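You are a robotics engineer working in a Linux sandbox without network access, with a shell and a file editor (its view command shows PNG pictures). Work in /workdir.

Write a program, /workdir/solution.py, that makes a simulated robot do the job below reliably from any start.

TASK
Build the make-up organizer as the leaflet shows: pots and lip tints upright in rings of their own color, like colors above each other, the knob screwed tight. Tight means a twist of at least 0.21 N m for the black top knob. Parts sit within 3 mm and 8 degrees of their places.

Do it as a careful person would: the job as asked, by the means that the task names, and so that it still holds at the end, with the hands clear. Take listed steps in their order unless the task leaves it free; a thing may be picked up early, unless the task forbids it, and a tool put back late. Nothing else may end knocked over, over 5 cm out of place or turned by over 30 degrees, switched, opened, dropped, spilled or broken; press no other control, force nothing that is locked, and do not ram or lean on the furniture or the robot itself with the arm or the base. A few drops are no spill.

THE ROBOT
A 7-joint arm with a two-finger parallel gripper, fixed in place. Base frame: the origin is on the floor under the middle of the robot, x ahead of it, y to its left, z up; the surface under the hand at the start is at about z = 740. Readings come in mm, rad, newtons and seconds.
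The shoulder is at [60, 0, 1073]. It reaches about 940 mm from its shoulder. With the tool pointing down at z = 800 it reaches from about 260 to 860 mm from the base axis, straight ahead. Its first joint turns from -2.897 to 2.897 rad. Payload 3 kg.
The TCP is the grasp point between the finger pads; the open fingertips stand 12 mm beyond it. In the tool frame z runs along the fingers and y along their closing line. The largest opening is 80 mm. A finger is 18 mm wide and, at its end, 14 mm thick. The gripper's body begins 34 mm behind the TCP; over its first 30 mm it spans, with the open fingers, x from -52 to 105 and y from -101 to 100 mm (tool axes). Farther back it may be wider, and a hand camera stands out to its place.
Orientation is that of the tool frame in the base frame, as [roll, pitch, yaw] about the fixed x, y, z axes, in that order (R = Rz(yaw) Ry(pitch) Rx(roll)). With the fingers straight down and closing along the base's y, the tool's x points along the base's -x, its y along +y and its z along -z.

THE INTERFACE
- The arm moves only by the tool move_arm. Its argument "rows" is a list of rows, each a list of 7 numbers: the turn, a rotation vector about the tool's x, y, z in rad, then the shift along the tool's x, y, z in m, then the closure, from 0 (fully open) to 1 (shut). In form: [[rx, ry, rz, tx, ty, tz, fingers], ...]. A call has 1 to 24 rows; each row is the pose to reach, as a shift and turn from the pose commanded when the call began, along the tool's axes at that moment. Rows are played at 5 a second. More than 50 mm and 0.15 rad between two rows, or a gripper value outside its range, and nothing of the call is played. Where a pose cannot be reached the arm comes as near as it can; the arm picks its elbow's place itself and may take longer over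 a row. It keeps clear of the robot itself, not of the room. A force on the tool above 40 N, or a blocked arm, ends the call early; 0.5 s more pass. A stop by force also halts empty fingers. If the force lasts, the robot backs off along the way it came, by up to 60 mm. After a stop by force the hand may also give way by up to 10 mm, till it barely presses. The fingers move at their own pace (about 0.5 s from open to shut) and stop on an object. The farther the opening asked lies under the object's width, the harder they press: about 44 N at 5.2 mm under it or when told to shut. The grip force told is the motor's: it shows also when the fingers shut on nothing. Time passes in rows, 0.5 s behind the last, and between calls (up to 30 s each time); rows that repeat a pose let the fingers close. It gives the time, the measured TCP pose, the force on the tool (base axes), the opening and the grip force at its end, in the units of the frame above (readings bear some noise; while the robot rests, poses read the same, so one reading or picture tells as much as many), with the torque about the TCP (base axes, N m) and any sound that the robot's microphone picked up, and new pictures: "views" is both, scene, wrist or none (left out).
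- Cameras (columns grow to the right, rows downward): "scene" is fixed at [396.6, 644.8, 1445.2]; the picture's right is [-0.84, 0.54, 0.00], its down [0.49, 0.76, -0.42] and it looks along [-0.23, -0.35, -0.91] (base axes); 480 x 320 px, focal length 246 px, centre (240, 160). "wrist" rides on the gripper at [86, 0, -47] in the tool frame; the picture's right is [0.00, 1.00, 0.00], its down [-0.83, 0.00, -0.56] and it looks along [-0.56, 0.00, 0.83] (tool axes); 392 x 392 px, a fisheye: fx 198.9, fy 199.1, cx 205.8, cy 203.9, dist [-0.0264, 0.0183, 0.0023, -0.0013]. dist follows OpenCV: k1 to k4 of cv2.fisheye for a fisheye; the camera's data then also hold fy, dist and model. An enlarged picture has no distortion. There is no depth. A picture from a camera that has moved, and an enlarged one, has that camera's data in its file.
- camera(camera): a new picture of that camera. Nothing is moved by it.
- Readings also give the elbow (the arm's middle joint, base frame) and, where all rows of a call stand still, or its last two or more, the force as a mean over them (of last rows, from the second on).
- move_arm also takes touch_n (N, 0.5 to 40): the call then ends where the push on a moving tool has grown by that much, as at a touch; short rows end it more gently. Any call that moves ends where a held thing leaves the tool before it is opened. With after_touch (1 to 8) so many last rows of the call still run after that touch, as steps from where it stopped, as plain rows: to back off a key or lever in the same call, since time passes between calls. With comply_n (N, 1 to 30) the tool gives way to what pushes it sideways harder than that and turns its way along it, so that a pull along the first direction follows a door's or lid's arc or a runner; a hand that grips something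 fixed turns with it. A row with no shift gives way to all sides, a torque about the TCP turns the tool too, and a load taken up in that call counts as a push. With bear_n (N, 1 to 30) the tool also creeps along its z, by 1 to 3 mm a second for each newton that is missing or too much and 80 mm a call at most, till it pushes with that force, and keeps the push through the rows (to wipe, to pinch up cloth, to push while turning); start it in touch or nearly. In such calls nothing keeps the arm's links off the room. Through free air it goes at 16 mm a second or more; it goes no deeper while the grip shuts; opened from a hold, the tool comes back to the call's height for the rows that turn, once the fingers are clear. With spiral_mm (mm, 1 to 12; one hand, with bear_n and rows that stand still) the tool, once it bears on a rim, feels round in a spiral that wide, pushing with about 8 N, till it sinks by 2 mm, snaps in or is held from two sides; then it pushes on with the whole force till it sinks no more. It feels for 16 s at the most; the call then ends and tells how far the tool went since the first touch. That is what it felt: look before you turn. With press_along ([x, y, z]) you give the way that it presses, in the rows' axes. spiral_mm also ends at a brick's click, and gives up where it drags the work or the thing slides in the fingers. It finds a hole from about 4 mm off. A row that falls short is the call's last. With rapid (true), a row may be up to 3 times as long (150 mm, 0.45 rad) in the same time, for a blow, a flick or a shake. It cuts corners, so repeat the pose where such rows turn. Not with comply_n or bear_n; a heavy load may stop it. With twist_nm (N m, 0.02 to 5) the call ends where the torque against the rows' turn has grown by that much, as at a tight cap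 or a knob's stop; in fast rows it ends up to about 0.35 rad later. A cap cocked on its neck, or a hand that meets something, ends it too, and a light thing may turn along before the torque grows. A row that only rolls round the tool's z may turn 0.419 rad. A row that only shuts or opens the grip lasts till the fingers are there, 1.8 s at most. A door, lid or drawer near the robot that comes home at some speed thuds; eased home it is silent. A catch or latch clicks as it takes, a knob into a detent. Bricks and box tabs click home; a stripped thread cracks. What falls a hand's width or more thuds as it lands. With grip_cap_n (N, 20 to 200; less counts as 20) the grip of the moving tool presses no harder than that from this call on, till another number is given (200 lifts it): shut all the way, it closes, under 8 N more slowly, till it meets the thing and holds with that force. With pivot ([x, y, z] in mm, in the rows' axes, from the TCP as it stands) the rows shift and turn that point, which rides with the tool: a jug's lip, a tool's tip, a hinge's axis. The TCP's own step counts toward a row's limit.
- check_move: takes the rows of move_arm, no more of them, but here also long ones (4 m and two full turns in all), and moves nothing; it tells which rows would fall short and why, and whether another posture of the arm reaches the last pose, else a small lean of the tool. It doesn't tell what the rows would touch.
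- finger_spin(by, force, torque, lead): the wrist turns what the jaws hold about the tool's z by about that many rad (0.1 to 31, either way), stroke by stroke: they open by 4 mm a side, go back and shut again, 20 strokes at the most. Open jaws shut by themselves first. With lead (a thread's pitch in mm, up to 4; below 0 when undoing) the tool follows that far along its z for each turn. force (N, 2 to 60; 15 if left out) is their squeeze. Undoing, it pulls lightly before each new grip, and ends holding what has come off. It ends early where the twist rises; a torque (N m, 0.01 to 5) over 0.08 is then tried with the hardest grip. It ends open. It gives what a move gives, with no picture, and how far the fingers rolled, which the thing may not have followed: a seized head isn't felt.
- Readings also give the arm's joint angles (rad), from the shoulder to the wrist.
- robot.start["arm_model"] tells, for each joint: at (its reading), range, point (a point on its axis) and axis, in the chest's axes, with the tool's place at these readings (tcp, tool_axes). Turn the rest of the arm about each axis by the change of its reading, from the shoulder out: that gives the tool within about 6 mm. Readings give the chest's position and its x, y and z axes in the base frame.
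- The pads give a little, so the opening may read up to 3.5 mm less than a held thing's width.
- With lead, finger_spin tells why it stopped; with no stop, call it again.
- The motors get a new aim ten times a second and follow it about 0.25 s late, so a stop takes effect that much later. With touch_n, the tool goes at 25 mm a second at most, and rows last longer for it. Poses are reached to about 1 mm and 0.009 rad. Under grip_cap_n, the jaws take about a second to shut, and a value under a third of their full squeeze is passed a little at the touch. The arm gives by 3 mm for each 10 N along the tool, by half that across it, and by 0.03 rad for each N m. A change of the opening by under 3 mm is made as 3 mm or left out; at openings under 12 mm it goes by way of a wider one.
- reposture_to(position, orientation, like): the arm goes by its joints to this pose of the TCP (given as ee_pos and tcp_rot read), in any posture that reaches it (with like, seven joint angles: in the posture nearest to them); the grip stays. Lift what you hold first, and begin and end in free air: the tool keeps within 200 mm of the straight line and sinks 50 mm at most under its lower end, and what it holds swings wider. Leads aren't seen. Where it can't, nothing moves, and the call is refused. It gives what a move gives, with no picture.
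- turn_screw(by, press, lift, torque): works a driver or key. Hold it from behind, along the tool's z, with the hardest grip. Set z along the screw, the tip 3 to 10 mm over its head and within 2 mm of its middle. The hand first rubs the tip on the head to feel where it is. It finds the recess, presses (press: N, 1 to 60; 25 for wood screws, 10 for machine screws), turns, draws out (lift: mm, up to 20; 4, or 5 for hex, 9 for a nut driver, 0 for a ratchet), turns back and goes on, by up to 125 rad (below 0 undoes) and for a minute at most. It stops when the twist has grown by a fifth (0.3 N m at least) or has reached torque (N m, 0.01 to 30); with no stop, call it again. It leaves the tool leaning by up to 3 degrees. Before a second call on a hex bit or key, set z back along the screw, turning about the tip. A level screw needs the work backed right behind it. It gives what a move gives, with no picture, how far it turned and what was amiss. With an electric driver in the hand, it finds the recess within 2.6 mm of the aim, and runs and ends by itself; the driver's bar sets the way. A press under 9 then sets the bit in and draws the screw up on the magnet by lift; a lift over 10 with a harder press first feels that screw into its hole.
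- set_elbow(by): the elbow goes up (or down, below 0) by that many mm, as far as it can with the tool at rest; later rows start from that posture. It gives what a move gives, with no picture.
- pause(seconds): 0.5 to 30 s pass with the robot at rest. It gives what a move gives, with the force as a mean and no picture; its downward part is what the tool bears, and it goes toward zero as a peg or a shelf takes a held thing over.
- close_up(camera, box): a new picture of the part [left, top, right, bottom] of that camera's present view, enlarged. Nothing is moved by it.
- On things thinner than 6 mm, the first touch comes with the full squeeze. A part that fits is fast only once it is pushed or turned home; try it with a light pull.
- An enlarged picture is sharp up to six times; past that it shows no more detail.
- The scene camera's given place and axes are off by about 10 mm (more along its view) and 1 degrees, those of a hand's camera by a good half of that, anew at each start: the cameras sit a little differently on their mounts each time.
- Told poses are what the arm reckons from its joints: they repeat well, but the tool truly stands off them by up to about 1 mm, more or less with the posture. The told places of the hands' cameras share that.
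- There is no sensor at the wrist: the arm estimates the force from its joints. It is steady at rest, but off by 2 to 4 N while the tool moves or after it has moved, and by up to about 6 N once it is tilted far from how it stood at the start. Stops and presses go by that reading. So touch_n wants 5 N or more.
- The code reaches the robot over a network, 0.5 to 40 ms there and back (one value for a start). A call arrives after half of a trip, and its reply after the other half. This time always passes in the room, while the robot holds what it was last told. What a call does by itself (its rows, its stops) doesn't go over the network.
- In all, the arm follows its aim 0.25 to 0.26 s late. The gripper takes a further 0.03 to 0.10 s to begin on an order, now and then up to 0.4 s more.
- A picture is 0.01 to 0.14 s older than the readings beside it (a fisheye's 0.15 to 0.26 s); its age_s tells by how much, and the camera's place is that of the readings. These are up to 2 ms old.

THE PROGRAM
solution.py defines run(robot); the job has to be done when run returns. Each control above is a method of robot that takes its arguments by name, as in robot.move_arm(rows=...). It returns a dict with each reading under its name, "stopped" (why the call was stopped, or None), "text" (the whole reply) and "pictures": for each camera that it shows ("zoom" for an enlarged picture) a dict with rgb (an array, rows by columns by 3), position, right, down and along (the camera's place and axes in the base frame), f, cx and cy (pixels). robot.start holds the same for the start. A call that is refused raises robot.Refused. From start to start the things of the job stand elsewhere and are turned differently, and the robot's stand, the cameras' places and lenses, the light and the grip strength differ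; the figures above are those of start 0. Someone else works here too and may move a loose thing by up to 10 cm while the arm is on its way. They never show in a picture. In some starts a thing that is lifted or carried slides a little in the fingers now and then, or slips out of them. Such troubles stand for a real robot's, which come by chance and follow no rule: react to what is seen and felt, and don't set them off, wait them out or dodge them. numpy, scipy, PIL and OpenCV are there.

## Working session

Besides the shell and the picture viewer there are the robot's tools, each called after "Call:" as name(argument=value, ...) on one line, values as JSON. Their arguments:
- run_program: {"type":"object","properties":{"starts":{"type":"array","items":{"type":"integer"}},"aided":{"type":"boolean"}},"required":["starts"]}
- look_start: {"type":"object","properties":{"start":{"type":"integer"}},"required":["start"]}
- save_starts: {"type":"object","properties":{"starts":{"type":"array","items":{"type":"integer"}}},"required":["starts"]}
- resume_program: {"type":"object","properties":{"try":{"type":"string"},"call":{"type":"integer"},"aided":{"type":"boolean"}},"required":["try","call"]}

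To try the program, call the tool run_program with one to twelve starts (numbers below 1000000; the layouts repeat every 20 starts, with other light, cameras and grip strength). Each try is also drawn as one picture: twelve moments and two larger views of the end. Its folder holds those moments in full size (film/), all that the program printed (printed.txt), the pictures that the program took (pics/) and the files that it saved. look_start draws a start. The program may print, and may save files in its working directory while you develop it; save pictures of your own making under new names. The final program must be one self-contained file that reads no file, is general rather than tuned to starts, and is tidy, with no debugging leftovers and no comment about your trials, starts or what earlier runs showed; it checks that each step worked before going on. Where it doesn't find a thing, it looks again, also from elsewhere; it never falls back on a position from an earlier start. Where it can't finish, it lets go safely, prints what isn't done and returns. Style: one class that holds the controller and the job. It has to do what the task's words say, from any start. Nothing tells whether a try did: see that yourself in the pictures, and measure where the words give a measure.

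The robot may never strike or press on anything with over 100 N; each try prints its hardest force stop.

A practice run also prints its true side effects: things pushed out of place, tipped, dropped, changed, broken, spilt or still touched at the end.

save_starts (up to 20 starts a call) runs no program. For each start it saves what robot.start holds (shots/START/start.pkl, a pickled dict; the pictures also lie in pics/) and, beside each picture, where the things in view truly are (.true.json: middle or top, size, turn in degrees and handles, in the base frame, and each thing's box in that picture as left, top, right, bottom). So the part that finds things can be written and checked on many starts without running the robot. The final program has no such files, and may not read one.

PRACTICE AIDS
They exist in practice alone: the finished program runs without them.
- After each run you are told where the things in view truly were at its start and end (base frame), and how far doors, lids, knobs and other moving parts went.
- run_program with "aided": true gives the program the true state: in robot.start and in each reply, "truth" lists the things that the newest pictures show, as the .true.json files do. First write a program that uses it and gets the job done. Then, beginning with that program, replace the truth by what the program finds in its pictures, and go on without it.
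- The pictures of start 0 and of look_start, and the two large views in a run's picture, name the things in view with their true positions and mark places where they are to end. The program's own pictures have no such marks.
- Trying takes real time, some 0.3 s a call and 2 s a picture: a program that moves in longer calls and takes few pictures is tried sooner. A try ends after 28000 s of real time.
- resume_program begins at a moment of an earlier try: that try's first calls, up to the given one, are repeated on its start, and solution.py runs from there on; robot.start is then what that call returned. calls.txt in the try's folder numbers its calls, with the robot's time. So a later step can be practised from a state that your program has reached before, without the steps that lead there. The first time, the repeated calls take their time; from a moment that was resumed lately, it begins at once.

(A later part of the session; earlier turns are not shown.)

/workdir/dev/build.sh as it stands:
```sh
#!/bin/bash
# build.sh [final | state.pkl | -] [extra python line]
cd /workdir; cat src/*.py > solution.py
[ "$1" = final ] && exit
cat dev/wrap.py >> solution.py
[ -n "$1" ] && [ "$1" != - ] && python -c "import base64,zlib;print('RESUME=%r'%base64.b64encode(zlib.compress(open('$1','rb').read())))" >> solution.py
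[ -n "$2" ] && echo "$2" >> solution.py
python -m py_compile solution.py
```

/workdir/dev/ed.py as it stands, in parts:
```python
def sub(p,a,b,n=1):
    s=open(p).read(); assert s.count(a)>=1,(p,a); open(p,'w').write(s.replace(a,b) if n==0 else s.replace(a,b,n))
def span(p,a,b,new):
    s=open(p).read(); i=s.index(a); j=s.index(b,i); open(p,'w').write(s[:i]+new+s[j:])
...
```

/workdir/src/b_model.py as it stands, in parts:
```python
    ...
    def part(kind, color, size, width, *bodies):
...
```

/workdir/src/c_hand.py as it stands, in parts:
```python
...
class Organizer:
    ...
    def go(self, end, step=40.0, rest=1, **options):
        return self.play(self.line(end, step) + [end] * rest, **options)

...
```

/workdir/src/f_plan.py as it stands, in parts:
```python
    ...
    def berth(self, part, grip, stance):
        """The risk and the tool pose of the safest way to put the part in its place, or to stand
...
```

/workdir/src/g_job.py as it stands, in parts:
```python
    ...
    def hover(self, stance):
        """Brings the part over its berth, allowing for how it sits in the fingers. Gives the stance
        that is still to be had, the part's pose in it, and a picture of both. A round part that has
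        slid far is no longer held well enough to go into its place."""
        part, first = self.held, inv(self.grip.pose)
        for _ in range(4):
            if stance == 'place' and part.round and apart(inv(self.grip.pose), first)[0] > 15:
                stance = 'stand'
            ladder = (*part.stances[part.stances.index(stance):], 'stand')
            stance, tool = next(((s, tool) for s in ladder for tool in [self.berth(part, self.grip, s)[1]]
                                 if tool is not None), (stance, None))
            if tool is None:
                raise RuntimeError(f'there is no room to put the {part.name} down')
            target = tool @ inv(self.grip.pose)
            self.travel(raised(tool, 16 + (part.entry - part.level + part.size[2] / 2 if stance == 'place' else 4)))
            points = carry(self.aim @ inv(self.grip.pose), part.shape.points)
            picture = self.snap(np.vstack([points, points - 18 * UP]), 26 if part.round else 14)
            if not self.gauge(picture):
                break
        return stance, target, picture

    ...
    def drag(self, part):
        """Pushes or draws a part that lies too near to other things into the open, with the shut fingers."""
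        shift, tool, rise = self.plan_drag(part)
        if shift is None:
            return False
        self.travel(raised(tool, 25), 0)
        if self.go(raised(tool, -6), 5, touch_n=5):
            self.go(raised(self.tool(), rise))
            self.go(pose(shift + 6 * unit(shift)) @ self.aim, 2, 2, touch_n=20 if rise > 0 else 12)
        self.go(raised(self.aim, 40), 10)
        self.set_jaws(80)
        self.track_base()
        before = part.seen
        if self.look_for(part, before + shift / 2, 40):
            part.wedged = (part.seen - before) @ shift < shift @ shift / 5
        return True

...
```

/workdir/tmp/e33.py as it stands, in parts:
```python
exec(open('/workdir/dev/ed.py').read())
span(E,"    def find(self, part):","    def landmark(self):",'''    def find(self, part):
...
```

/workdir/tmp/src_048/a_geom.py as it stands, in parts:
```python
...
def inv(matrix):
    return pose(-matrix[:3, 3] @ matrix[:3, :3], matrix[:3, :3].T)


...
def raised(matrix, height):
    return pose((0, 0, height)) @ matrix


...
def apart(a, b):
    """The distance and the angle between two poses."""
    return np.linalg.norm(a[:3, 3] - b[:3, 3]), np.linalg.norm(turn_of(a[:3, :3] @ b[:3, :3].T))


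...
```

```bash
cd /workdir && d=$(ls -d runs/049*); grep -E "PLAN|DRAG|plan_drag|TROUBLE|delivered|locate|\[" $d/log.txt | grep -vE "gauge|height|settle|align|confirm|hover" | cut -c1-170 | head -60
```

```text
 245 t488 PLAN walnut rail stand none 0.0s
 245 t488 PLAN walnut rail prop none 0.0s
 245 t488 PLAN walnut rail lie none 0.8s
 246 t488 plan_drag [-105.7  -19.    25.9] ax[ 0.  0. -1.] yaw180.0 [  0.02 -85.     0.  ] -3 0.9s
 263 t521 track_base [np.float64(0.66), np.float64(0.66)] [ 0.5 -0.  -0. ] ax[ 0. -0.  1.] yaw0.0 -> [0. 0. 0.] ax[0. 0. 1.] yaw0.0
 275 t545 locate walnut rail 0.7 [-103.5  -21.4    8.9] ax[-0.96 -0.    0.28] yaw-89.7  TRUE[0.3 0.  2.1] tilt 109/74 5.3s
 275 t545 DRAG walnut rail True [-103.5  -21.4    8.9] ax[-0.96 -0.    0.28] yaw-89.7
 275 t545 PLAN walnut rail stand none 0.0s
 275 t545 PLAN walnut rail prop none 0.7s
 275 t545 PLAN walnut rail lie none 0.6s
 275 t545 plan_drag None None None 2.5s
 275 t545 DRAG walnut rail False [-103.5  -21.4    8.9] ax[-0.96 -0.    0.28] yaw-89.7
 275 t545 PLAN walnut rail stand none 0.0s
 275 t545 PLAN walnut rail prop none 0.7s
 275 t545 PLAN walnut rail lie none 0.6s
 275 t545 plan_drag None None None 2.6s
 275 t545 DRAG walnut rail False [-103.5  -21.4    8.9] ax[-0.96 -0.    0.28] yaw-89.7
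 276 t545 PLAN pink pot stand risk 8.9 w40 at [-4.4 -0.  11.2] lean 0.38 head -15 0.9s
   [297 reposture] [0.744, -0.019, 0.904, 2.318, 0.166, 0.604, -0.44]
 301 t602 locate pink pot 0.94 [-127.5  405.3    4.1] ax[-0. -0.  1.] yaw142.2  TRUE[ 1.1 -0.1 -0. ] tilt 0/0 0.4s
 301 t602 == delivered pink pot stand False [-127.5  405.3    4.1] ax[-0. -0.  1.] yaw142.2
 301 t602 PLAN walnut rail stand none 0.0s
 301 t602 PLAN walnut rail prop none 0.7s
 301 t602 PLAN walnut rail lie none 0.6s
 301 t602 plan_drag None None None 2.5s
 301 t602 DRAG walnut rail False [-103.5  -21.4    8.9] ax[-0.96 -0.    0.28] yaw-89.7
 301 t602 PLAN walnut rail stand none 0.0s
 301 t602 PLAN walnut rail prop none 0.7s
 301 t602 PLAN walnut rail lie none 0.6s
 301 t602 plan_drag None None None 2.4s
 301 t602 DRAG walnut rail False [-103.5  -21.4    8.9] ax[-0.96 -0.    0.28] yaw-89.7
   [303 reposture] [1.428, 0.298, 0.089, 1.831, 0.258, 1.045, -1.763]
 304 t621 PLAN pink tint stand risk 6.0 w19 at [-5.3  0.  13.4] lean 0.38 head 0 7.5s
 327 t664 locate pink tint 0.8 [-130.4 -449.5   22.8] ax[-0.  0.  1.] yaw2.6  TRUE[-0.   0.9  0.1] tilt 0/0 0.4s
 327 t664 == delivered pink tint stand False [-130.4 -449.5   22.8] ax[-0.  0.  1.] yaw2.6
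 327 t664 PLAN walnut rail stand none 0.0s
 327 t664 PLAN walnut rail prop none 0.7s
 327 t664 PLAN walnut rail lie none 0.6s
 327 t664 plan_drag None None None 2.5s
 327 t664 DRAG walnut rail False [-103.5  -21.4    8.9] ax[-0.96 -0.    0.28] yaw-89.7
 327 t664 PLAN walnut rail stand none 0.0s
 327 t664 PLAN walnut rail prop none 0.7s
 327 t664 PLAN walnut rail lie none 0.6s
 327 t664 plan_drag None None None 2.6s
 327 t664 DRAG walnut rail False [-103.5  -21.4    8.9] ax[-0.96 -0.    0.28] yaw-89.7
 328 t664 PLAN orange tint stand risk 5.8 w19 at [-4.9 -0.  19.3] lean 0.25 head 30 7.3s
 352 t722 locate orange tint 0.79 [ 41.8 405.6  23.3] ax[ 0. -0.  1.] yaw153.5  0.4s
 352 t722 == delivered orange tint stand False [ 41.8 405.6  23.3] ax[ 0. -0.  1.] yaw153.5
 352 t722 PLAN walnut rail stand none 0.0s
 352 t722 PLAN walnut rail prop none 0.8s
 352 t722 PLAN walnut rail lie none 0.7s
 352 t722 plan_drag None None None 2.7s
 352 t722 DRAG walnut rail False [-103.5  -21.4    8.9] ax[-0.96 -0.    0.28] yaw-89.7
 352 t722 PLAN walnut rail stand none 0.0s
 352 t722 PLAN walnut rail prop none 0.9s
 352 t722 PLAN walnut rail lie none 0.7s
 352 t722 plan_drag None None None 2.6s
 352 t722 DRAG walnut rail False [-103.5  -21.4    8.9] ax[-0.96 -0.    0.28] yaw-89.7
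   [354 reposture] [1.325, 0.784, 0.026, 1.051, 0.23, 1.37, -1.85]
 355 t738 PLAN purple pot stand risk 5.5 w40 at [0.  0.  6.5] lean 0.00 head -90 4.5s
```

```bash
cd /workdir && d=$(ls -d runs/049*); awk '$1>=378 || /\[[34][0-9][0-9] /' $d/log.txt | grep -vE "none|None None|False \[-103" | cut -c1-190 | head -50; ls $d | tail -12
```

```text
   [297 reposture] [0.744, -0.019, 0.904, 2.318, 0.166, 0.604, -0.44]
   [303 reposture] [1.428, 0.298, 0.089, 1.831, 0.258, 1.045, -1.763]
   [354 reposture] [1.325, 0.784, 0.026, 1.051, 0.23, 1.37, -1.85]
   [365 reposture] [0.675, -0.14, 0.003, 2.395, -0.005, 0.887, 1.471]
 381 t792 locate purple pot 0.95 [  85.2 -404.8    4. ] ax[-0. -0.  1.] yaw-67.2  TRUE[ 0.8  0.  -0.1] tilt 0/0 0.4s
 381 t792 == delivered purple pot stand False [  85.2 -404.8    4. ] ax[-0. -0.  1.] yaw-67.2
 382 t792 PLAN purple tint stand risk 5.5 w19 at [-0.  -0.   9.3] lean 0.00 head 105 5.7s
 385 t814 confirm purple tint ok sup 0.76 match 0.54 d [ 0.  -0.1  0. ] 2
 388 t819 took 18.9 
   [391 reposture] [1.23, -0.209, 0.037, 2.468, 0.012, 0.883, -1.36]
 394 t832 gauge  sup 0.23 d [-0.3  0.3 -0.3] [-3. -1. -0.] wide 0.76 [-0.4  0.3 -0.2] [-3. -4. -0.] 
 394 t832 hover stand [-44. 360.  23.] lean -0.00 head 90
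 394 t832 height [-0.4  0.  20.2] F [-0.3  1.  -0.6] M [-0.23 -0.11 -0.16]
 408 t853 locate purple tint 0.84 [-43.9 360.6  23.1] ax[ 0. -0.  1.] yaw169.5  0.6s
 408 t853 == delivered purple tint stand False [-43.9 360.6  23.1] ax[ 0. -0.  1.] yaw169.5
 409 t853 plan_drag [-104.    72.6   17.5] ax[ 0.  0. -1.] yaw0.3 [  0.09 -20.     0.  ] 1.5 0.5s
   [413 move_arm] stopped in row 8: the force on the tool passed its limit at 40 N (the readings are from after the stop); the commanded pose is now the measured one | None | 
 426 t893 track_base [np.float64(0.15), np.float64(0.62)] [ 3.7 -8.4 -0.1] ax[-0. -0.  1.] yaw3.5 -> [ 3.7 -8.4 -0.1] ax[-0. -0.  1.] yaw3.5
 436 t908 locate walnut rail 0.72 [-103.6  -43.6    7.6] ax[-0.95 -0.02  0.3 ] yaw91.3  TRUE[0.5 1.  0.7] tilt 108/72 6.1s
 436 t908 DRAG walnut rail True [-103.6  -43.6    7.6] ax[-0.95 -0.02  0.3 ] yaw91.3
 437 t908 plan_drag [-105.7   50.4   15.9] ax[ 0.  0. -1.] yaw1.3 [  0.45 -19.99   0.  ] 1.5 0.4s
   [439 move_arm] stopped in row 8: the force on the tool passed its limit at 40 N (the readings are from after the stop); the commanded pose is now the measured one | None | 
 452 t944 track_base [np.float64(0.61), np.float64(0.6)] [ 3.6 -8.5 -0.1] ax[-0. -0.  1.] yaw3.6 -> [ 3.7 -8.4 -0.1] ax[-0. -0.  1.] yaw3.5
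 464 t967 locate walnut rail 0.77 [-101.7  -65.5    2.5] ax[ 1.    0.01 -0.  ] yaw-89.2  TRUE[-0.2  0.3  0.6] tilt 90/90 1.7s
 464 t967 DRAG walnut rail True [-101.7  -65.5    2.5] ax[-1.   -0.01  0.  ] yaw-89.2
 466 t967 PLAN walnut rail prop risk 21.6 w30.000000000000025 at [-54.3  -0.   19.4] lean -0.12 head 91 5.5s
 470 t986 confirm walnut rail ok sup 0.68 match 0.68 d [-0.   1.4  0. ] 5
   [472 move_arm] stopped in row 4: the force on the tool passed its limit at 40 N (the readings are from after the stop); the commanded pose is now the measured one | None | 
 473 t991 took 28.8 
 477 t999 gauge SLID sup 0.54 d [ 0.8 -0.   3.6] [-2. 76.  1.] wide 0.79 [ 0.8 -0.   3.6] [-2. 76.  1.]  TRUE[0.9 1.1 1.1] tilt 90/90
 477 t999 !! TROUBLE RuntimeError('there is no room to put the walnut rail down')
0464_locate.pkl
0464_state.pkl
0470_confirm.pkl
0477_gauge.pkl
calls.txt
end.pkl
film
film.png
log.txt
pics
printed.txt
solution.py
```

View /workdir/runs/049_start241/film.png

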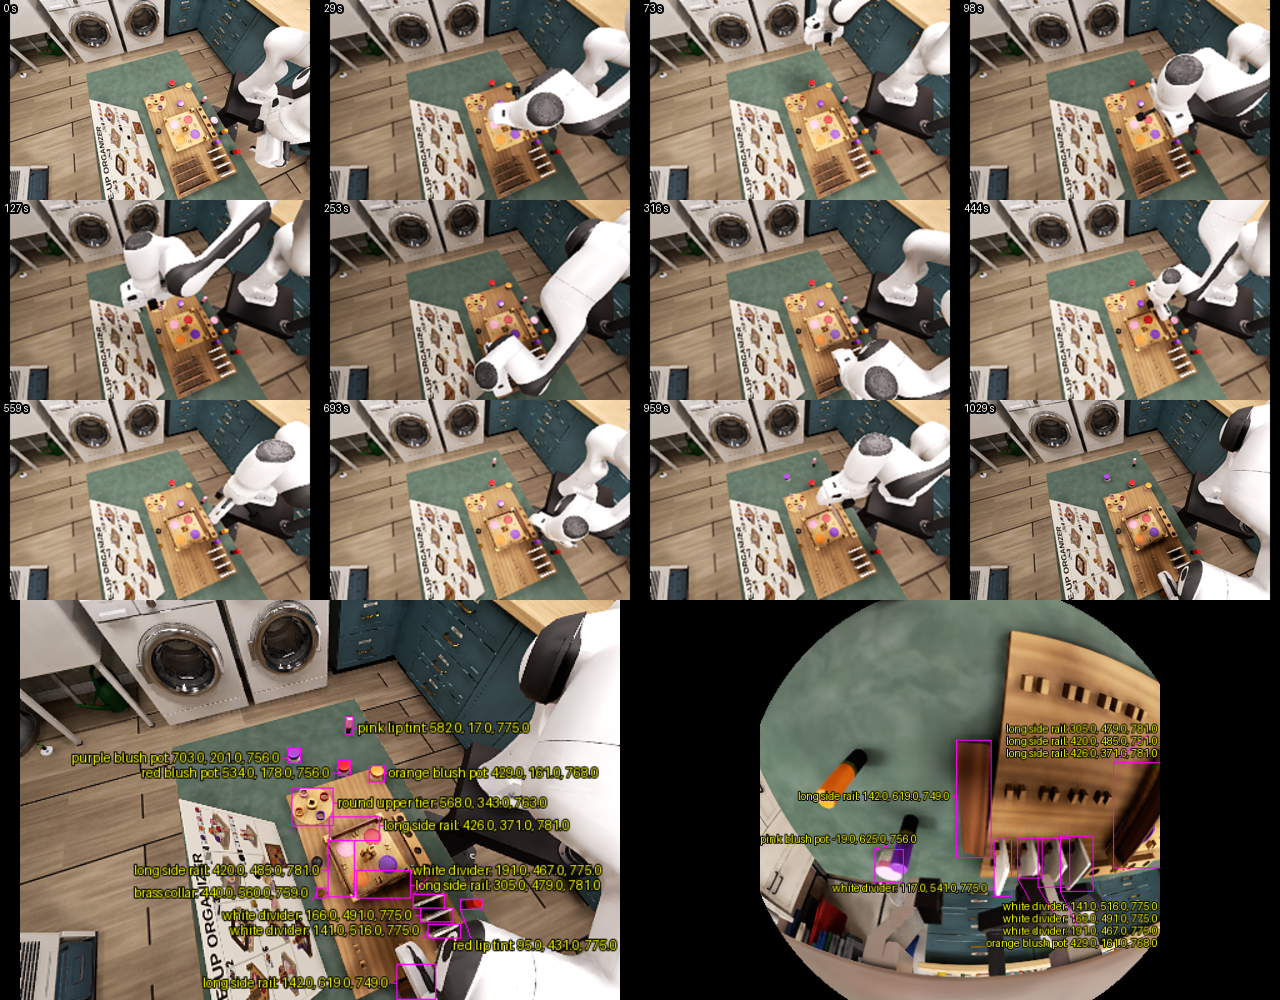

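```bash
cd /workdir && d=$(ls -d runs/049*); grep -E "^ *(41[0-5]|43[7-9]|44[01]|47[1-3])[ :]" $d/calls.txt | cut -c1-260; head -3 $d/calls.txt | cut -c1-200; tail -3 $d/calls.txt | cut -c1-200
```

```text
410 861.2 s move_arm
411 865.7 s move_arm
412 869.6 s move_arm
413 871.7 s move_arm
414 872.7 s move_arm
415 876.4 s move_arm
437 915.8 s check_move
438 920.5 s move_arm
439 922.6 s move_arm
440 923.5 s move_arm
441 927.0 s move_arm
471 987.4 s move_arm
472 989.4 s move_arm
473 990.8 s move_arm
1 0.3 s camera
2 0.7 s check_move
3 4.5 s move_arm
486 1025.5 s move_arm
487 1027.5 s move_arm
488 1028.6 s move_arm
```

```bash
cd /workdir && python - <<'E'
exec(open('/workdir/dev/ed.py').read())
sub(G,"""        if self.go(raised(tool, -6), 5, touch_n=5):
""","""        if self.go(raised(tool, -9), 2, touch_n=5):
""")
span(G,"        part, first = self.held, inv(self.grip.pose)\n","            target = tool @ inv(self.grip.pose)\n",
"""        part, first, picture = self.held, inv(self.grip.pose), None
        for _ in range(4):
            far = part.round and apart(inv(self.grip.pose), first)[0] > 15
            ladder = (*part.stances[max(part.stances.index(stance), far):], 'stand')
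            stance, tool = next(((s, tool) for s in ladder for tool in [self.berth(part, self.grip, s)[1]]
                                 if tool is not None), (stance, None))
            if tool is None and (picture is None or stance == 'place'):
                raise RuntimeError(f'there is no room to put the {part.name} down')
            if tool is None:
                break
""")
E
sed -n '/def hover/,/return stance/p' src/g_job.py; dev/build.sh runs/049_start241/0464_state.pkl "TROUBLES=3; WALL=16000; LIMIT=200"
```

```text
    def hover(self, stance):
        """Brings the part over its berth, allowing for how it sits in the fingers. Gives the stance
        that is still to be had, the part's pose in it, and a picture of both. A round part that has
        slid far is no longer held well enough to go into its place."""
        part, first, picture = self.held, inv(self.grip.pose), None
        for _ in range(4):
            far = part.round and apart(inv(self.grip.pose), first)[0] > 15
            ladder = (*part.stances[max(part.stances.index(stance), far):], 'stand')
            stance, tool = next(((s, tool) for s in ladder for tool in [self.berth(part, self.grip, s)[1]]
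                                 if tool is not None), (stance, None))
            if tool is None and (picture is None or stance == 'place'):
                raise RuntimeError(f'there is no room to put the {part.name} down')
            if tool is None:
                break
            target = tool @ inv(self.grip.pose)
            self.travel(raised(tool, 16 + (part.entry - part.level + part.size[2] / 2 if stance == 'place' else 4)))
            points = carry(self.aim @ inv(self.grip.pose), part.shape.points)
            picture = self.snap(np.vstack([points, points - 18 * UP]), 26 if part.round else 14)
            if not self.gauge(picture):
                break
        return stance, target, picture
```

Call:
resume_program(try="049_start241", call=464, aided=true)

```text
start 241: the program ran to its end; ended at 1336 s after 201 calls; force stops 0; side effects: none; picture: runs/050_start241/film.png
truly, at the start (base frame, mm): long side rail middle [226.0, 651.0, 767.0], turned 45.0 degrees; white divider middle [117.0, 541.0, 775.0], turned 45.0 degrees; long side rail middle [251.0, 626.0, 767.0], turned 45.0 degrees; white divider middle [141.0, 516.0, 775.0], turned 45.0 degrees; long side rail middle [276.0, 601.0, 767.0], turned 45.0 degrees; white divider middle [166.0, 491.0, 775.0], turned 45.0 degrees; long side rail middle [300.0, 576.0, 767.0], turned 45.0 degrees; white divider middle [191.0, 467.0, 775.0], turned 45.0 degrees; red blush pot middle [534.0, 178.0, 756.0], turned -71.0 degrees; pink blush pot middle [226.0, 311.0, 756.0], turned 39.0 degrees; orange blush pot middle [429.0, 161.0, 768.0], turned -171.0 degrees; purple blush pot middle [431.0, 297.0, 768.0], turned -45.0 degrees; round upper tier middle [568.0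, 343.0, 763.0], turned -75.0 degrees; brass collar middle [440.0, 560.0, 759.0], turned -24.0 degrees; red lip tint middle [95.0, 431.0, 775.0], turned -59.0 degrees; pink lip tint middle [314.0, 219.0, 775.0], turned 105.0 degrees
truly, at the end (base frame, mm): long side rail middle [313.0, 362.0, 781.0], turned -41.0 degrees; white divider middle [333.0, 452.0, 789.0], turned 139.0 degrees; long side rail middle [427.0, 371.0, 781.0], turned 49.0 degrees; white divider middle [337.0, 391.0, 789.0], turned -131.0 degrees; long side rail middle [419.0, 485.0, 781.0], turned -41.0 degrees; white divider middle [399.0, 396.0, 789.0], turned -41.0 degrees; long side rail middle [305.0, 477.0, 781.0], turned 49.0 degrees; white divider middle [394.0, 457.0, 789.0], turned 49.0 degrees; red blush pot middle [370.0, 364.0, 782.0], turned -156.0 degrees; pink blush pot middle [426.0, 428.0, 782.0], turned 58.0 degrees; orange blush pot middle [429.0, 161.0, 768.0], turned -171.0 degrees; purple blush pot middle [307.0, 420.0, 782.0], turned -101.0 degrees; round upper tier middle [568.0, 343.0, 763.0], turned -75.0 degrees; brass collar middle [440.0, 560.0, 759.0], turned -24.0 degrees; red lip tint middle [95.0, 431.0, 775.0], turned -59.0 degrees; pink lip tint middle [583.0, 18.0, 775.0], turned 105.0 degrees
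ABORTED
calls 665 sim 1336s wall 350s in calls 294s; missed 0 slid 0 fail 0
```

```bash
cd /workdir && d=$(ls -d runs/050*); grep -E "PLAN|DRAG|plan_drag|TROUBLE|delivered|SLID|^   \[" $d/log.txt | grep -vE " none " | cut -c1-170 | head -30
```

```text
 466 t967 PLAN walnut rail prop risk 21.6 w30.000000000000025 at [-54.3  -0.   19.4] lean -0.12 head 91 5.2s
 500 t1039 == delivered walnut rail prop False [ -7.4 272.7   3.2] ax[-0.  0.  1.] yaw0.0
 501 t1039 PLAN walnut rail place risk 7.6 w5.000000000000018 at [-48.7  -0.   14. ] lean 0.00 head -180 0.8s
   [511 reposture] [1.344, 0.401, 0.028, 1.67, -0.012, 1.068, -2.55]
 521 t1084 == delivered walnut rail place True 
 524 t1084 PLAN white divider place risk 6.0 w5.000000000000001 at [-17.4   0.   19.3] lean -0.07 head 180 3.1s
 541 t1116 == delivered white divider place True 
 546 t1116 PLAN white divider place risk 6.0 w5.000000000000004 at [-17.4   0.   19.3] lean -0.07 head -180 4.6s
 561 t1148 == delivered white divider place True 
 564 t1148 PLAN white divider place risk 6.0 w5.0 at [-17.4   0.   19.3] lean -0.07 head -180 3.8s
 582 t1187 == delivered white divider place True 
 583 t1187 PLAN white divider place risk 5.6 w5.000000000000006 at [ 3.7 -0.  18. ] lean 0.00 head 0 6.6s
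 600 t1225 == delivered white divider place True 
 603 t1225 PLAN red pot place risk 7.0 w40 at [ 3.3 -0.  14.5] lean -0.28 head 135 3.7s
 619 t1255 == delivered red pot place True 
 624 t1255 PLAN purple pot place risk 7.9 w40 at [ 0.9 -0.  16.2] lean -0.14 head 15 5.1s
 640 t1288 == delivered purple pot place True 
   [642 reposture] [1.045, -0.143, 0.026, 2.417, -0.166, 0.799, 1.115]
 644 t1296 PLAN pink pot place risk 6.3 w40 at [ 0.9 -0.  12.2] lean -0.14 head 105 3.8s
 661 t1330 == delivered pink pot place True 
 664 t1330 PLAN orange pot place risk 7.0 w40 at [-4.9  0.  14. ] lean 0.42 head -60 4.4s
```

```bash
cd /workdir && dev/build.sh runs/048_start240/0718_state.pkl "TROUBLES=8; WALL=16000; LIMIT=500"
```

```text
(no output)
```

Call:
resume_program(try="048_start240", call=718, aided=true)

```text
start 240: the program ran to its end; ended at 1763 s after 164 calls; force stops 0; side effects: none; picture: runs/051_start240/film.png
truly, at the start (base frame, mm): long side rail middle [297.0, 651.0, 767.0], turned 45.0 degrees; white divider middle [187.0, 541.0, 775.0], turned 45.0 degrees; long side rail middle [322.0, 626.0, 767.0], turned 45.0 degrees; white divider middle [212.0, 516.0, 775.0], turned 45.0 degrees; long side rail middle [346.0, 601.0, 767.0], turned 45.0 degrees; white divider middle [237.0, 491.0, 775.0], turned 45.0 degrees; long side rail middle [371.0, 576.0, 767.0], turned 45.0 degrees; white divider middle [262.0, 467.0, 775.0], turned 45.0 degrees; red blush pot middle [557.0, 105.0, 756.0], turned 75.0 degrees; pink blush pot middle [447.0, 242.0, 768.0], turned -45.0 degrees; orange blush pot middle [646.0, 209.0, 756.0], turned -149.0 degrees; purple blush pot middle [535.0, 278.0, 768.0], turned 11.0 degrees;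 round upper tier middle [620.0, 351.0, 763.0], turned 45.0 degrees; brass collar middle [518.0, 518.0, 759.0], turned -127.0 degrees; red lip tint middle [404.0, 199.0, 775.0], turned 6.0 degrees; pink lip tint middle [346.0, 207.0, 749.0], turned -45.0 degrees
truly, at the end (base frame, mm): long side rail middle [485.0, 370.0, 781.0], turned 45.0 degrees; white divider middle [398.0, 458.0, 789.0], turned -45.0 degrees; long side rail middle [370.0, 371.0, 781.0], turned -45.0 degrees; white divider middle [397.0, 397.0, 789.0], turned -135.0 degrees; long side rail middle [486.0, 485.0, 781.0], turned -45.0 degrees; white divider middle [459.0, 397.0, 789.0], turned -45.0 degrees; long side rail middle [371.0, 485.0, 781.0], turned 45.0 degrees; white divider middle [459.0, 458.0, 789.0], turned 45.0 degrees; red blush pot middle [428.0, 369.0, 782.0], turned 0.0 degrees; pink blush pot middle [488.0, 428.0, 782.0], turned 10.0 degrees; orange blush pot middle [428.0, 488.0, 782.0], turned -164.0 degrees; purple blush pot middle [369.0, 429.0, 782.0], turned 25.0 degrees; round upper tier middle [428.0, 427.0, 829.0], turned -45.0 degrees; brass collar middle [428.0, 428.0, 847.0], turned -128.0 degrees; red lip tint middle [429.0, 382.0, 857.0], turned -14.0 degrees; pink lip tint middle [474.0, 427.0, 857.0], turned -120.0 degrees
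Trying again: the fingers missed the purple tint.
The organizer is built.
calls 882 sim 1763s wall 227s in calls 199s; missed 0 slid 0 fail 0
```

```bash
cd /workdir && d=$(ls -d runs/051*); grep -E "PLAN|DRAG|plan_drag|TROUBLE|delivered|SLID|FAIL|^   \[" $d/log.txt | grep -vE " none |reposture" | cut -c1-170 | head -40; dev/build.sh runs/048_start239/0572_state.pkl "TROUBLES=8; WALL=16000; LIMIT=330"
```

```text
 719 t1475 PLAN purple tint stand risk 10.8 w19 at [-8.4 -0.  12.7] lean -0.12 head 158 0.9s
 725 t1487 !! TROUBLE RuntimeError('the fingers missed the purple tint')
 780 t1572 PLAN pink tint stand risk 9.6 w19 at [-31.  -0.   8.] lean 0.00 head -30 0.7s
 805 t1622 == delivered pink tint stand False [ -44.2 -224.8   34.6] ax[-0.  0.  1.] yaw92.2
 806 t1622 PLAN pink tint place risk 5.5 w19 at [0.  0.  9.3] lean -0.00 head 135 3.2s
 821 t1651 == delivered pink tint place True 
 824 t1657 PLAN purple tint stand risk 6.1 w19 at [6.6 0.  1.8] lean -0.37 head 158 1.3s
 850 t1705 == delivered purple tint stand False [ -86.7 -225.3   34.7] ax[ 0. -0.  1.] yaw-162.4
 853 t1714 PLAN purple tint place risk 5.5 w19 at [ 0.  -0.   9.3] lean 0.00 head -15 3.1s
 872 t1749 == delivered purple tint place True 
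```

Call:
resume_program(try="048_start239", call=572, aided=true)

```text
start 239: the program ran to its end; ended at 1765 s after 331 calls; force stops 0; side effects: none; picture: runs/052_start239/film.png
truly, at the start (base frame, mm): long side rail middle [262.0, 686.0, 767.0], turned 45.0 degrees; white divider middle [152.0, 576.0, 775.0], turned 45.0 degrees; long side rail middle [286.0, 661.0, 767.0], turned 45.0 degrees; white divider middle [177.0, 552.0, 775.0], turned 45.0 degrees; long side rail middle [311.0, 636.0, 767.0], turned 45.0 degrees; white divider middle [202.0, 527.0, 775.0], turned 45.0 degrees; long side rail middle [336.0, 612.0, 767.0], turned 45.0 degrees; white divider middle [226.0, 502.0, 775.0], turned 45.0 degrees; red blush pot middle [529.0, 174.0, 756.0], turned -109.0 degrees; pink blush pot middle [358.0, 246.0, 756.0], turned 21.0 degrees; orange blush pot middle [452.0, 197.0, 768.0], turned -15.0 degrees; purple blush pot middle [467.0, 332.0, 768.0], turned -45.0 degrees; round upper tier middle [585.0, 387.0, 763.0], turned 45.0 degrees; brass collar middle [466.0, 559.0, 759.0], turned 146.0 degrees; red lip tint middle [402.0, 296.0, 787.0], turned -177.0 degrees; pink lip tint middle [296.0, 282.0, 749.0], turned 133.0 degrees
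truly, at the end (base frame, mm): long side rail middle [336.0, 405.0, 781.0], turned -45.0 degrees; white divider middle [362.0, 433.0, 789.0], turned -135.0 degrees; long side rail middle [450.0, 405.0, 781.0], turned 45.0 degrees; white divider middle [423.0, 432.0, 789.0], turned -45.0 degrees; long side rail middle [450.0, 520.0, 781.0], turned -45.0 degrees; long side rail middle [335.0, 520.0, 781.0], turned 45.0 degrees; white divider middle [362.0, 493.0, 789.0], turned -45.0 degrees; red blush pot middle [392.0, 405.0, 782.0], turned -93.0 degrees; pink blush pot middle [452.0, 463.0, 782.0], turned -135.0 degrees; orange blush pot middle [393.0, 523.0, 782.0], turned -45.0 degrees; purple blush pot middle [334.0, 463.0, 782.0], turned 146.0 degrees; round upper tier middle [393.0, 463.0, 829.0], turned -45.0 degrees; brass collar middle [393.0, 463.0, 847.0], turned 136.0 degrees; red lip tint middle [402.0, 296.0, 787.0], turned -177.0 degrees; pink lip tint middle [296.0, 282.0, 749.0], turned 133.0 degrees; orange lip tint middle [213.0, 429.0, 787.0], turned 22.0 degrees
Trying again: the pink pot is not where it was.
ABORTED
calls 903 sim 1765s wall 766s in calls 703s; missed 0 slid 2 fail 1
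```

```bash
cd /workdir && d=$(ls -d runs/052*); grep -E "PLAN|DRAG|plan_drag|TROUBLE|delivered|SLID|FAIL|^   \[" $d/log.txt | grep -vE " none |reposture" | cut -c1-170 | head -40
```

```text
 694 t1234 plan_drag [ 45.5 -41.   63.6] ax[ 0.  0. -1.] yaw180.0 [-3.54 -0.98  0.  ] -3 0.2s
 720 t1276 DRAG pink pot True [ 42.  -42.   30.2] ax[-0.  0. -1.] yaw67.6
 721 t1276 PLAN pink pot lie risk 14.1 w40 at [ 5.3 -0.  15.7] lean -0.50 head 135 0.9s
 732 t1305 gauge SLID sup 0.30 d [ 1.2 -0.   2.6] [ 1. 20. -0.] wide 0.77 [ 1.2 -0.   2.6] [ 1. 20. -0.]  TRUE[ 0.4 -0.3  0.8] tilt 99/97
 749 t1335 == delivered pink pot lie False [-130.  -452.1    7.8] ax[-0.5   0.86  0.  ] yaw-149.7
 750 t1335 PLAN pink pot stand risk 6.5 w40 at [-5.8  0.   8.3] lean -0.38 head -60 2.1s
 761 t1361 gauge SLID sup 0.75 d [ 0.5 -0.1 -1.6] [ -0. -70.  -0.] wide 0.82 [ 0.5 -0.1 -1.6] [ -0. -70.  -0.]  TRUE[-1.1 -0.6  2.3] tilt 12/16
 776 t1384 == delivered pink pot stand False [-129.6 -448.4    3.7] ax[-0. -0.  1.] yaw158.0
 778 t1384 PLAN pink pot place risk 6.3 w40 at [ 0.9 -0.  12.2] lean -0.14 head 15 3.5s
 780 t1392 confirm pink pot FAIL sup 0.00 match -0.77 d [0. 0. 0.] 0
 780 t1392 !! TROUBLE RuntimeError('the pink pot is not where it was')
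 813 t1442 PLAN pink pot place risk 6.3 w40 at [ 0.9  0.  12.2] lean -0.14 head -90 3.9s
 832 t1491 == delivered pink pot place True 
 836 t1497 PLAN tier place risk 6.8 w33.4 at [-0.  0. 10.] lean 0.00 head 90 2.2s
 852 t1526 == delivered tier place True 
 854 t1526 PLAN brass collar place risk 8.7 w22 at [-0. -0. 10.] lean 0.00 head 45 1.6s
 869 t1554 == delivered brass collar place True 
 870 t1554 PLAN black knob place risk 7.1 w30 at [-0.  -0.   6.3] lean 0.00 head 135 1.1s
   [890 finger_spin] None | None | ([392.6, 462.7, 875.1], '0]]; fingers rolled: 19.548; strokes: 7')
   [891 finger_spin] None | None | ([391.9, 462.3, 872.9], '0]]; fingers rolled: 15.708; strokes: 6')
   [892 finger_spin] the twist at the wrist rose to the torque asked for | None | ([392.7, 462.9, 872.7], '0]]; fingers rolled: 2.356; strokes: 3; stopped: the twist at t
   [893 finger_spin] the twist at the wrist rose to the torque asked for | None | ([393.1, 462.6, 872.6], '0]]; fingers rolled: 0.035; strokes: 2; stopped: the twist at t
```

```bash
cd /workdir && rm -rf tmp/src_052 && cp -r src tmp/src_052 && dev/build.sh final && python -m py_compile solution.py && awk 'length>120{print FILENAME": "FNR}' solution.py; (python -m pyflakes solution.py 2>&1 || true) | head; grep -nE "open\(|pickle|truth|time\.|print\(" solution.py; wc -l solution.py; cat src/d_vision.py
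```

```text
python3.13: No module named pyflakes
1685:                print(f'Trying again: {trouble}.')
1717:                print(f'While stopping: {trouble}.')
1723:            print(f'Stopping: {trouble}.')
1726:        print(f'Not done: {", ".join(missing)}.' if missing else 'The organizer is built.')
1730 solution.py

    # ------------------------------------------------------------ pictures

    def develop(self, shot, wrist=True):
        """A picture in the color spaces that are used, with what is known of its camera."""
        rgb = shot['rgb'].astype(np.float32) / 255
        axes = Rotation.from_matrix(np.c_[shot['right'], shot['down'], shot['along']]).as_matrix()
        return Record(lab=cv2.GaussianBlur(cv2.cvtColor(rgb, cv2.COLOR_RGB2Lab), (0, 0), 0.7),
                      hsv=cv2.cvtColor(cv2.GaussianBlur(rgb, (0, 0), 0.9), cv2.COLOR_RGB2HSV),
                      size=np.array(rgb.shape[1::-1]), focal=shot['f'], centre=np.array([shot['cx'], shot['cy']]),
                      told=pose(shot['position'], axes), tweak=np.eye(4),
                      tool=self.site @ self.tool() if wrist else None, opening=self.reading['opening'])

    def eye(self, picture):
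        """The pose of the camera that took the picture."""
        mount = np.eye(4) if picture.tool is None else self.mount
        return inv(self.site) @ picture.told @ mount @ picture.tweak

    def snap(self, points, margin):
        """An enlarged picture, by the hand camera, of the points with a margin round them."""
        lens = self.robot.start['pictures']['wrist']
        camera = self.tool() @ pose(CAMERA, np.c_[(0, 1, 0), np.cross(unit(VIEW), (0, 1, 0)), unit(VIEW)]) @ self.mount
        rays = carry(inv(camera), np.atleast_2d(points))
        pixels = [lens['cx'], lens['cy']] + lens['f'] * unit(rays[:, :2]) * np.arccos(unit(rays)[:, 2:])
        room = lens['f'] * np.arctan2(margin, np.linalg.norm(rays, axis=1, keepdims=True))
        low, high = (pixels - room).min(0), (pixels + room).max(0)
        half = np.clip((high - low).max() / 2, 33, 130)
        middle = np.clip((low + high) / 2, half, np.array(lens['rgb'].shape[1::-1]) - half)
        box = [int(side) for side in (*(middle - half), *(middle + half))]
        return self.develop(self.robot.close_up(camera='wrist', box=box)['pictures']['zoom'])

    def sight(self, picture, points, solids):
        """The share of the way to each point that neither the solids nor the hand block."""
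        eye = self.eye(picture)[:3, 3]
        share = free_run(eye, points, solids) if len(solids) else np.full(len(points), np.inf)
        if picture.tool is not None:
            tool = inv(picture.tool) @ self.site
            share = np.minimum(share, free_run(carry(tool, eye), carry(tool, points), hand_solids(picture.opening)))
        return share

    def views(self, pictures, solids):
        """The pictures, each with its camera's pose and the depth at which known things hide the rest."""
        views = []
        for picture in pictures:
            eye = self.eye(picture)
            rays = (lattice(*[np.arange(2, side + 2, 4) for side in picture.size]) - picture.centre) / picture.focal
            points, grid = carry(eye, np.c_[rays, np.ones(len(rays))]), -(-picture.size // 4)
            depth, bare = [self.sight(picture, points, some).reshape(grid)
                           for some in (solids, solids[:len(self.fixtures + self.leaflet)])]
            ground = eye[:3, 3] + bare.clip(0, 3000)[..., None] * (points - eye[:3, 3]).reshape(*grid, 3)
            x, _, z = ground.repeat(4, 0).repeat(4, 1)[:picture.size[0], :picture.size[1]].T
            beyond = ((x < EDGE + 5) | (x > 165) & (z > TABLE + 1)) & (len(solids) > 0)
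            views.append(Record(**vars(picture), eye=eye, depth=depth, vacant=depth >= bare,
                                likeness=likeness(picture.hsv, self.board, abs(z - TABLE) < 1, beyond)))
        return views

    @staticmethod
    def pixels(view, points, depth=4):
        """The rows and columns at which the points appear, and which of them are in view,
        hidden by no more than the depth."""
        local = carry(inv(view.eye), points)
        pixels = local[..., :2] / local[..., 2:].clip(1) * view.focal + view.centre
        seen = ((pixels >= 0) & (pixels < view.size)).all(-1) & (local[..., 2] > 1)
        u, v = np.moveaxis((pixels * seen[..., None]).astype(int), -1, 0)
        return v, u, seen & (local[..., 2] < view.depth[u // 4, v // 4] + depth)

    def sample(self, view, points, colors):
        """The likeness of the points' pixels to their colors, and how much each counts: a pixel
        that may show a known part says little."""
        v, u, seen = self.pixels(view, points)
        return view.likeness[v, u, colors], seen * np.where(view.vacant[u // 4, v // 4], 1, 0.1)

    # ------------------------------------------------------------ finding by color

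    def seeds(self, color, views, axes):
        """Points of a lattice that show the color from all sides, the clearest first."""
        points = lattice(*axes)
        total, weight = 0, 1.5
        for view in views:
            values, seen = self.sample(view, points, COLORS.index(color))
            total, weight = total + values * seen, weight + seen
        votes = (total / weight).reshape([len(axis) for axis in axes]).clip(0)
        votes = ndimage.gaussian_filter(votes, 0.9) - ndimage.gaussian_filter(votes, (7, 7, 0))
        peaks = np.flatnonzero((votes == ndimage.maximum_filter(votes, 5)) & (votes > 0.04))
        return points[peaks[np.argsort(-votes.ravel()[peaks])]]

    def match(self, form, poses, views):
        """For each pose, how well the shape's colors are met on it and missed next to it."""
        points = carry(poses, form.skin[:110])
        normals = form.normals[:110] @ poses[:, :3, :3].swapaxes(1, 2)
        sums = np.zeros((4, len(poses)))
        for view in views:
            facing = (unit(view.eye[:3, 3] - points) * normals).sum(-1)
            inside, seen = self.sample(view, points, form.colors[:110])
            outside, clear = self.sample(view, points + 5 * normals, form.colors[:110])
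            seen, clear = seen * facing.clip(0), clear * (abs(facing) < 0.35)
            sums += [(inside * seen).sum(1), seen.sum(1), (outside.clip(0) * clear).sum(1), clear.sum(1)]
        sunk = (gaps(points, BOARD_SOLIDS[:2]).min(1) + 2).clip(None, 0)
        return sums[0] / (sums[1] + 6) - 0.7 * sums[2] / (sums[3] + 6) + sunk / 15

    def search(self, form, poses, views, shift, spin, roll=0.0):
        """The best match that a shrinking random search finds from the given poses. It shifts and
        spins them along and about the site's axes, and rolls them about their own x."""
        for scale in (1, 1, 0.7, 0.5, 0.35, 0.25):
            noise = self.random.normal(size=(3, 70, 3)) * scale
            parents = poses[np.arange(70) % len(poses)]
            rotations = turn(noise[1] * spin) @ parents[:, :3, :3] @ turn(noise[2] * (roll, 0, 0))
            poses = np.vstack([poses, pose(parents[:, :3, 3] + noise[0] * shift, rotations)])
            scores = self.match(form, poses, views)
            poses = poses[np.argsort(-scores)[:5]]
        return scores.max(), poses[0]

    # ------------------------------------------------------------ measuring by edges

    def measure(self, picture, form, placed, reach, solids, colored=False):
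        """Looks for the shape's edges within reach of where they are expected. Gives the points, the
        way across each edge, how far that way it was found, its slack, and how many were in view."""
        eye = self.eye(picture)
        points, local = carry(placed, form.points), carry(inv(placed), eye[:3, 3])
        rays = unit(local - form.points)
        left, right = (rays * form.left[:, :3]).sum(1), (rays * form.right[:, :3]).sum(1)
        outline = (left * right < 0) & form.outer
        fold = form.fold & (np.minimum(left, right) > 0.12)
        on_left = np.where(outline, left > 0, form.left[:, 2] > form.right[:, 2])
        inner, outer = [np.where(on_left, a[:, 3], b[:, 3]).astype(int)
                        for a, b in ((form.left, form.right), (form.right, form.left))]
        if form.signed:
            inner = np.where(outline, np.minimum(inner, outer), inner)
        camera = carry(inv(eye), points)
        pixels = camera[:, :2] / camera[:, 2:].clip(1) * picture.focal + picture.centre
        use = (outline & (inner < WOOD) if colored else outline | fold) & (camera[:, 2] > 20)
        use = np.flatnonzero(use & ((pixels > 4) & (pixels < picture.size - 4)).all(1))
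        use = use[self.sight(picture, points[use], solids) > 1]
        if not len(use):
            none = np.zeros((0, 3))
            return Record(points=none, across=none, miss=none[:, 0], slack=none[:, 0], outline=none[:, 0], count=0)
        points, camera, pixels = points[use], camera[use], pixels[use]
        outline, inner, outer = outline[use], inner[use], outer[use]
        across = unit(np.cross(form.along[use], rays[use])) * np.where(on_left[use], 1, -1)[:, None] @ placed[:3, :3].T
        slope = (across @ eye[:3, :3])[:, :2]
        normal, scale = unit(slope), picture.focal / camera[:, 2] / np.linalg.norm(slope, axis=1)
        span = np.maximum(reach * scale, 2)
        steps = np.arange(-np.ceil(span.max()) - 3, np.ceil(span.max()) + 3.1, 0.5)
        spots = pixels[:, None] + steps[:, None] * normal[:, None] - 0.5
        profile = sum(cv2.remap(picture.lab, (spots + k * normal[:, None, ::-1] * [1, -1]).astype(np.float32), None,
                                cv2.INTER_LINEAR, borderMode=cv2.BORDER_REPLICATE) for k in (-1, 0, 1)) / 3
        change = profile[:, :-2] - profile[:, 2:]
        if form.signed:
            strength = (change * CONTRAST[np.where(outline, inner, WOOD)][:, None]).sum(2)
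            favor = 1
        else:
            strength = np.linalg.norm(change, axis=2)
            u, v = np.moveaxis(np.clip(spots + 0.5, 0, picture.size - 1).astype(int), -1, 0)
            own, other = [picture.likeness[v, u, color[:, None]].astype(float) for color in (inner, outer)]
            own -= other * ~outline[:, None]
            favor = np.exp(0.6 * (np.roll(own, 5, 1) - np.roll(own, -5, 1)))[:, 2:-2]
        before, here, after = strength[:, :-2], strength[:, 1:-1], strength[:, 2:]
        offsets = steps[2:-2] / span[:, None]
        peaks = (here >= before) & (here > after) & (here > 1.5) & (abs(offsets) <= 1)
        score = peaks * here * favor * np.exp(-offsets ** 2)
        best = np.arange(len(use)), score.argmax(1)
        shift = steps[2:-2][best[1]] + (before - after)[best] / 4 / np.minimum((before - 2 * here + after)[best], -1e-6)
        found = score[best] > 0
        return Record(points=points[found], across=across[found], miss=(shift / scale)[found],
                      slack=np.hypot(0.35, 0.6 / scale)[found], outline=outline[found], count=len(use))

    @staticmethod
    def leverage(edges, frame):
        """How a shift along, and a turn about, the axes of the frame moves the edges."""
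        across = edges.across @ frame[:3, :3]
        return np.c_[across, np.cross(carry(inv(frame), edges.points), across)]

    def fit(self, form, start, pictures, solids, freedom, reaches=(3, 2, 1.2, 1), axes=np.eye(3)):
        """Moves the shape onto its edges, held back by its freedom along and about the axes.
        Gives its pose and the share of its edges that the pictures bear out."""
        state, placed = np.zeros(7), start
        for reach in reaches:
            edges = [self.measure(picture, form, placed, reach, solids) for picture in pictures]
            miss, slack = [np.concatenate([getattr(e, name) for e in edges]) for name in ('miss', 'slack')]
            frame = pose(placed[:3, 3], axes)
            effect = np.vstack([np.c_[self.leverage(e, frame) * freedom, 0.1 * e.outline] for e in edges])
            step = robust_step(effect, miss, state, slack * max(1, reach / 1.2))
            state[:6] += step[:6]
            shift, spin = (state[:6] * freedom).reshape(2, 3) @ axes.T
            placed = pose(start[:3, 3] + shift, turn(spin) @ start[:3, :3])
        return placed, np.exp(-((effect @ step - miss) / slack) ** 2).sum() / (sum(e.count for e in edges) + 10)

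    def calibrate(self, pictures, rise=9):
        """Fits the base's place and the camera's seat on the hand to pictures from several sides."""
        freedom = np.r_[(9, 9, rise, 0.003, 0.003, 0.05), (6, 6, 8, 0.01, 0.01, 0.01),
                        (0.3, 0.3, 0.3, 1e-3, 1e-3, 1e-3) * len(pictures)]
        state, site, mount = np.zeros(len(freedom)), self.site, self.mount
        for reach in np.geomspace(40, 1, 18).clip(1.2):
            edges = [self.measure(p, BASE, np.eye(4), reach, BASE_SOLIDS, reach > 3) for p in pictures]
            effect = np.vstack([np.c_[self.leverage(e, np.eye(4)),
                                      np.kron(np.r_[1, np.eye(len(pictures))[k]], -self.leverage(e, self.eye(p)))]
                                for k, (e, p) in enumerate(zip(edges, pictures))]) * freedom
            miss, slack = [np.concatenate([getattr(e, name) for e in edges]) for name in ('miss', 'slack')]
            state += robust_step(effect, miss, state, slack * max(1, reach / 1.2))
            changes = [nudge(x) for x in (state * freedom).reshape(-1, 6)]
            self.set_site(site @ changes[0])
            self.mount = mount @ changes[1]
            for picture, tweak in zip(pictures, changes[2:]):
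                picture.tweak = tweak
        return np.exp(-(miss / slack) ** 2).sum() / (sum(e.count for e in edges) + 10)
```

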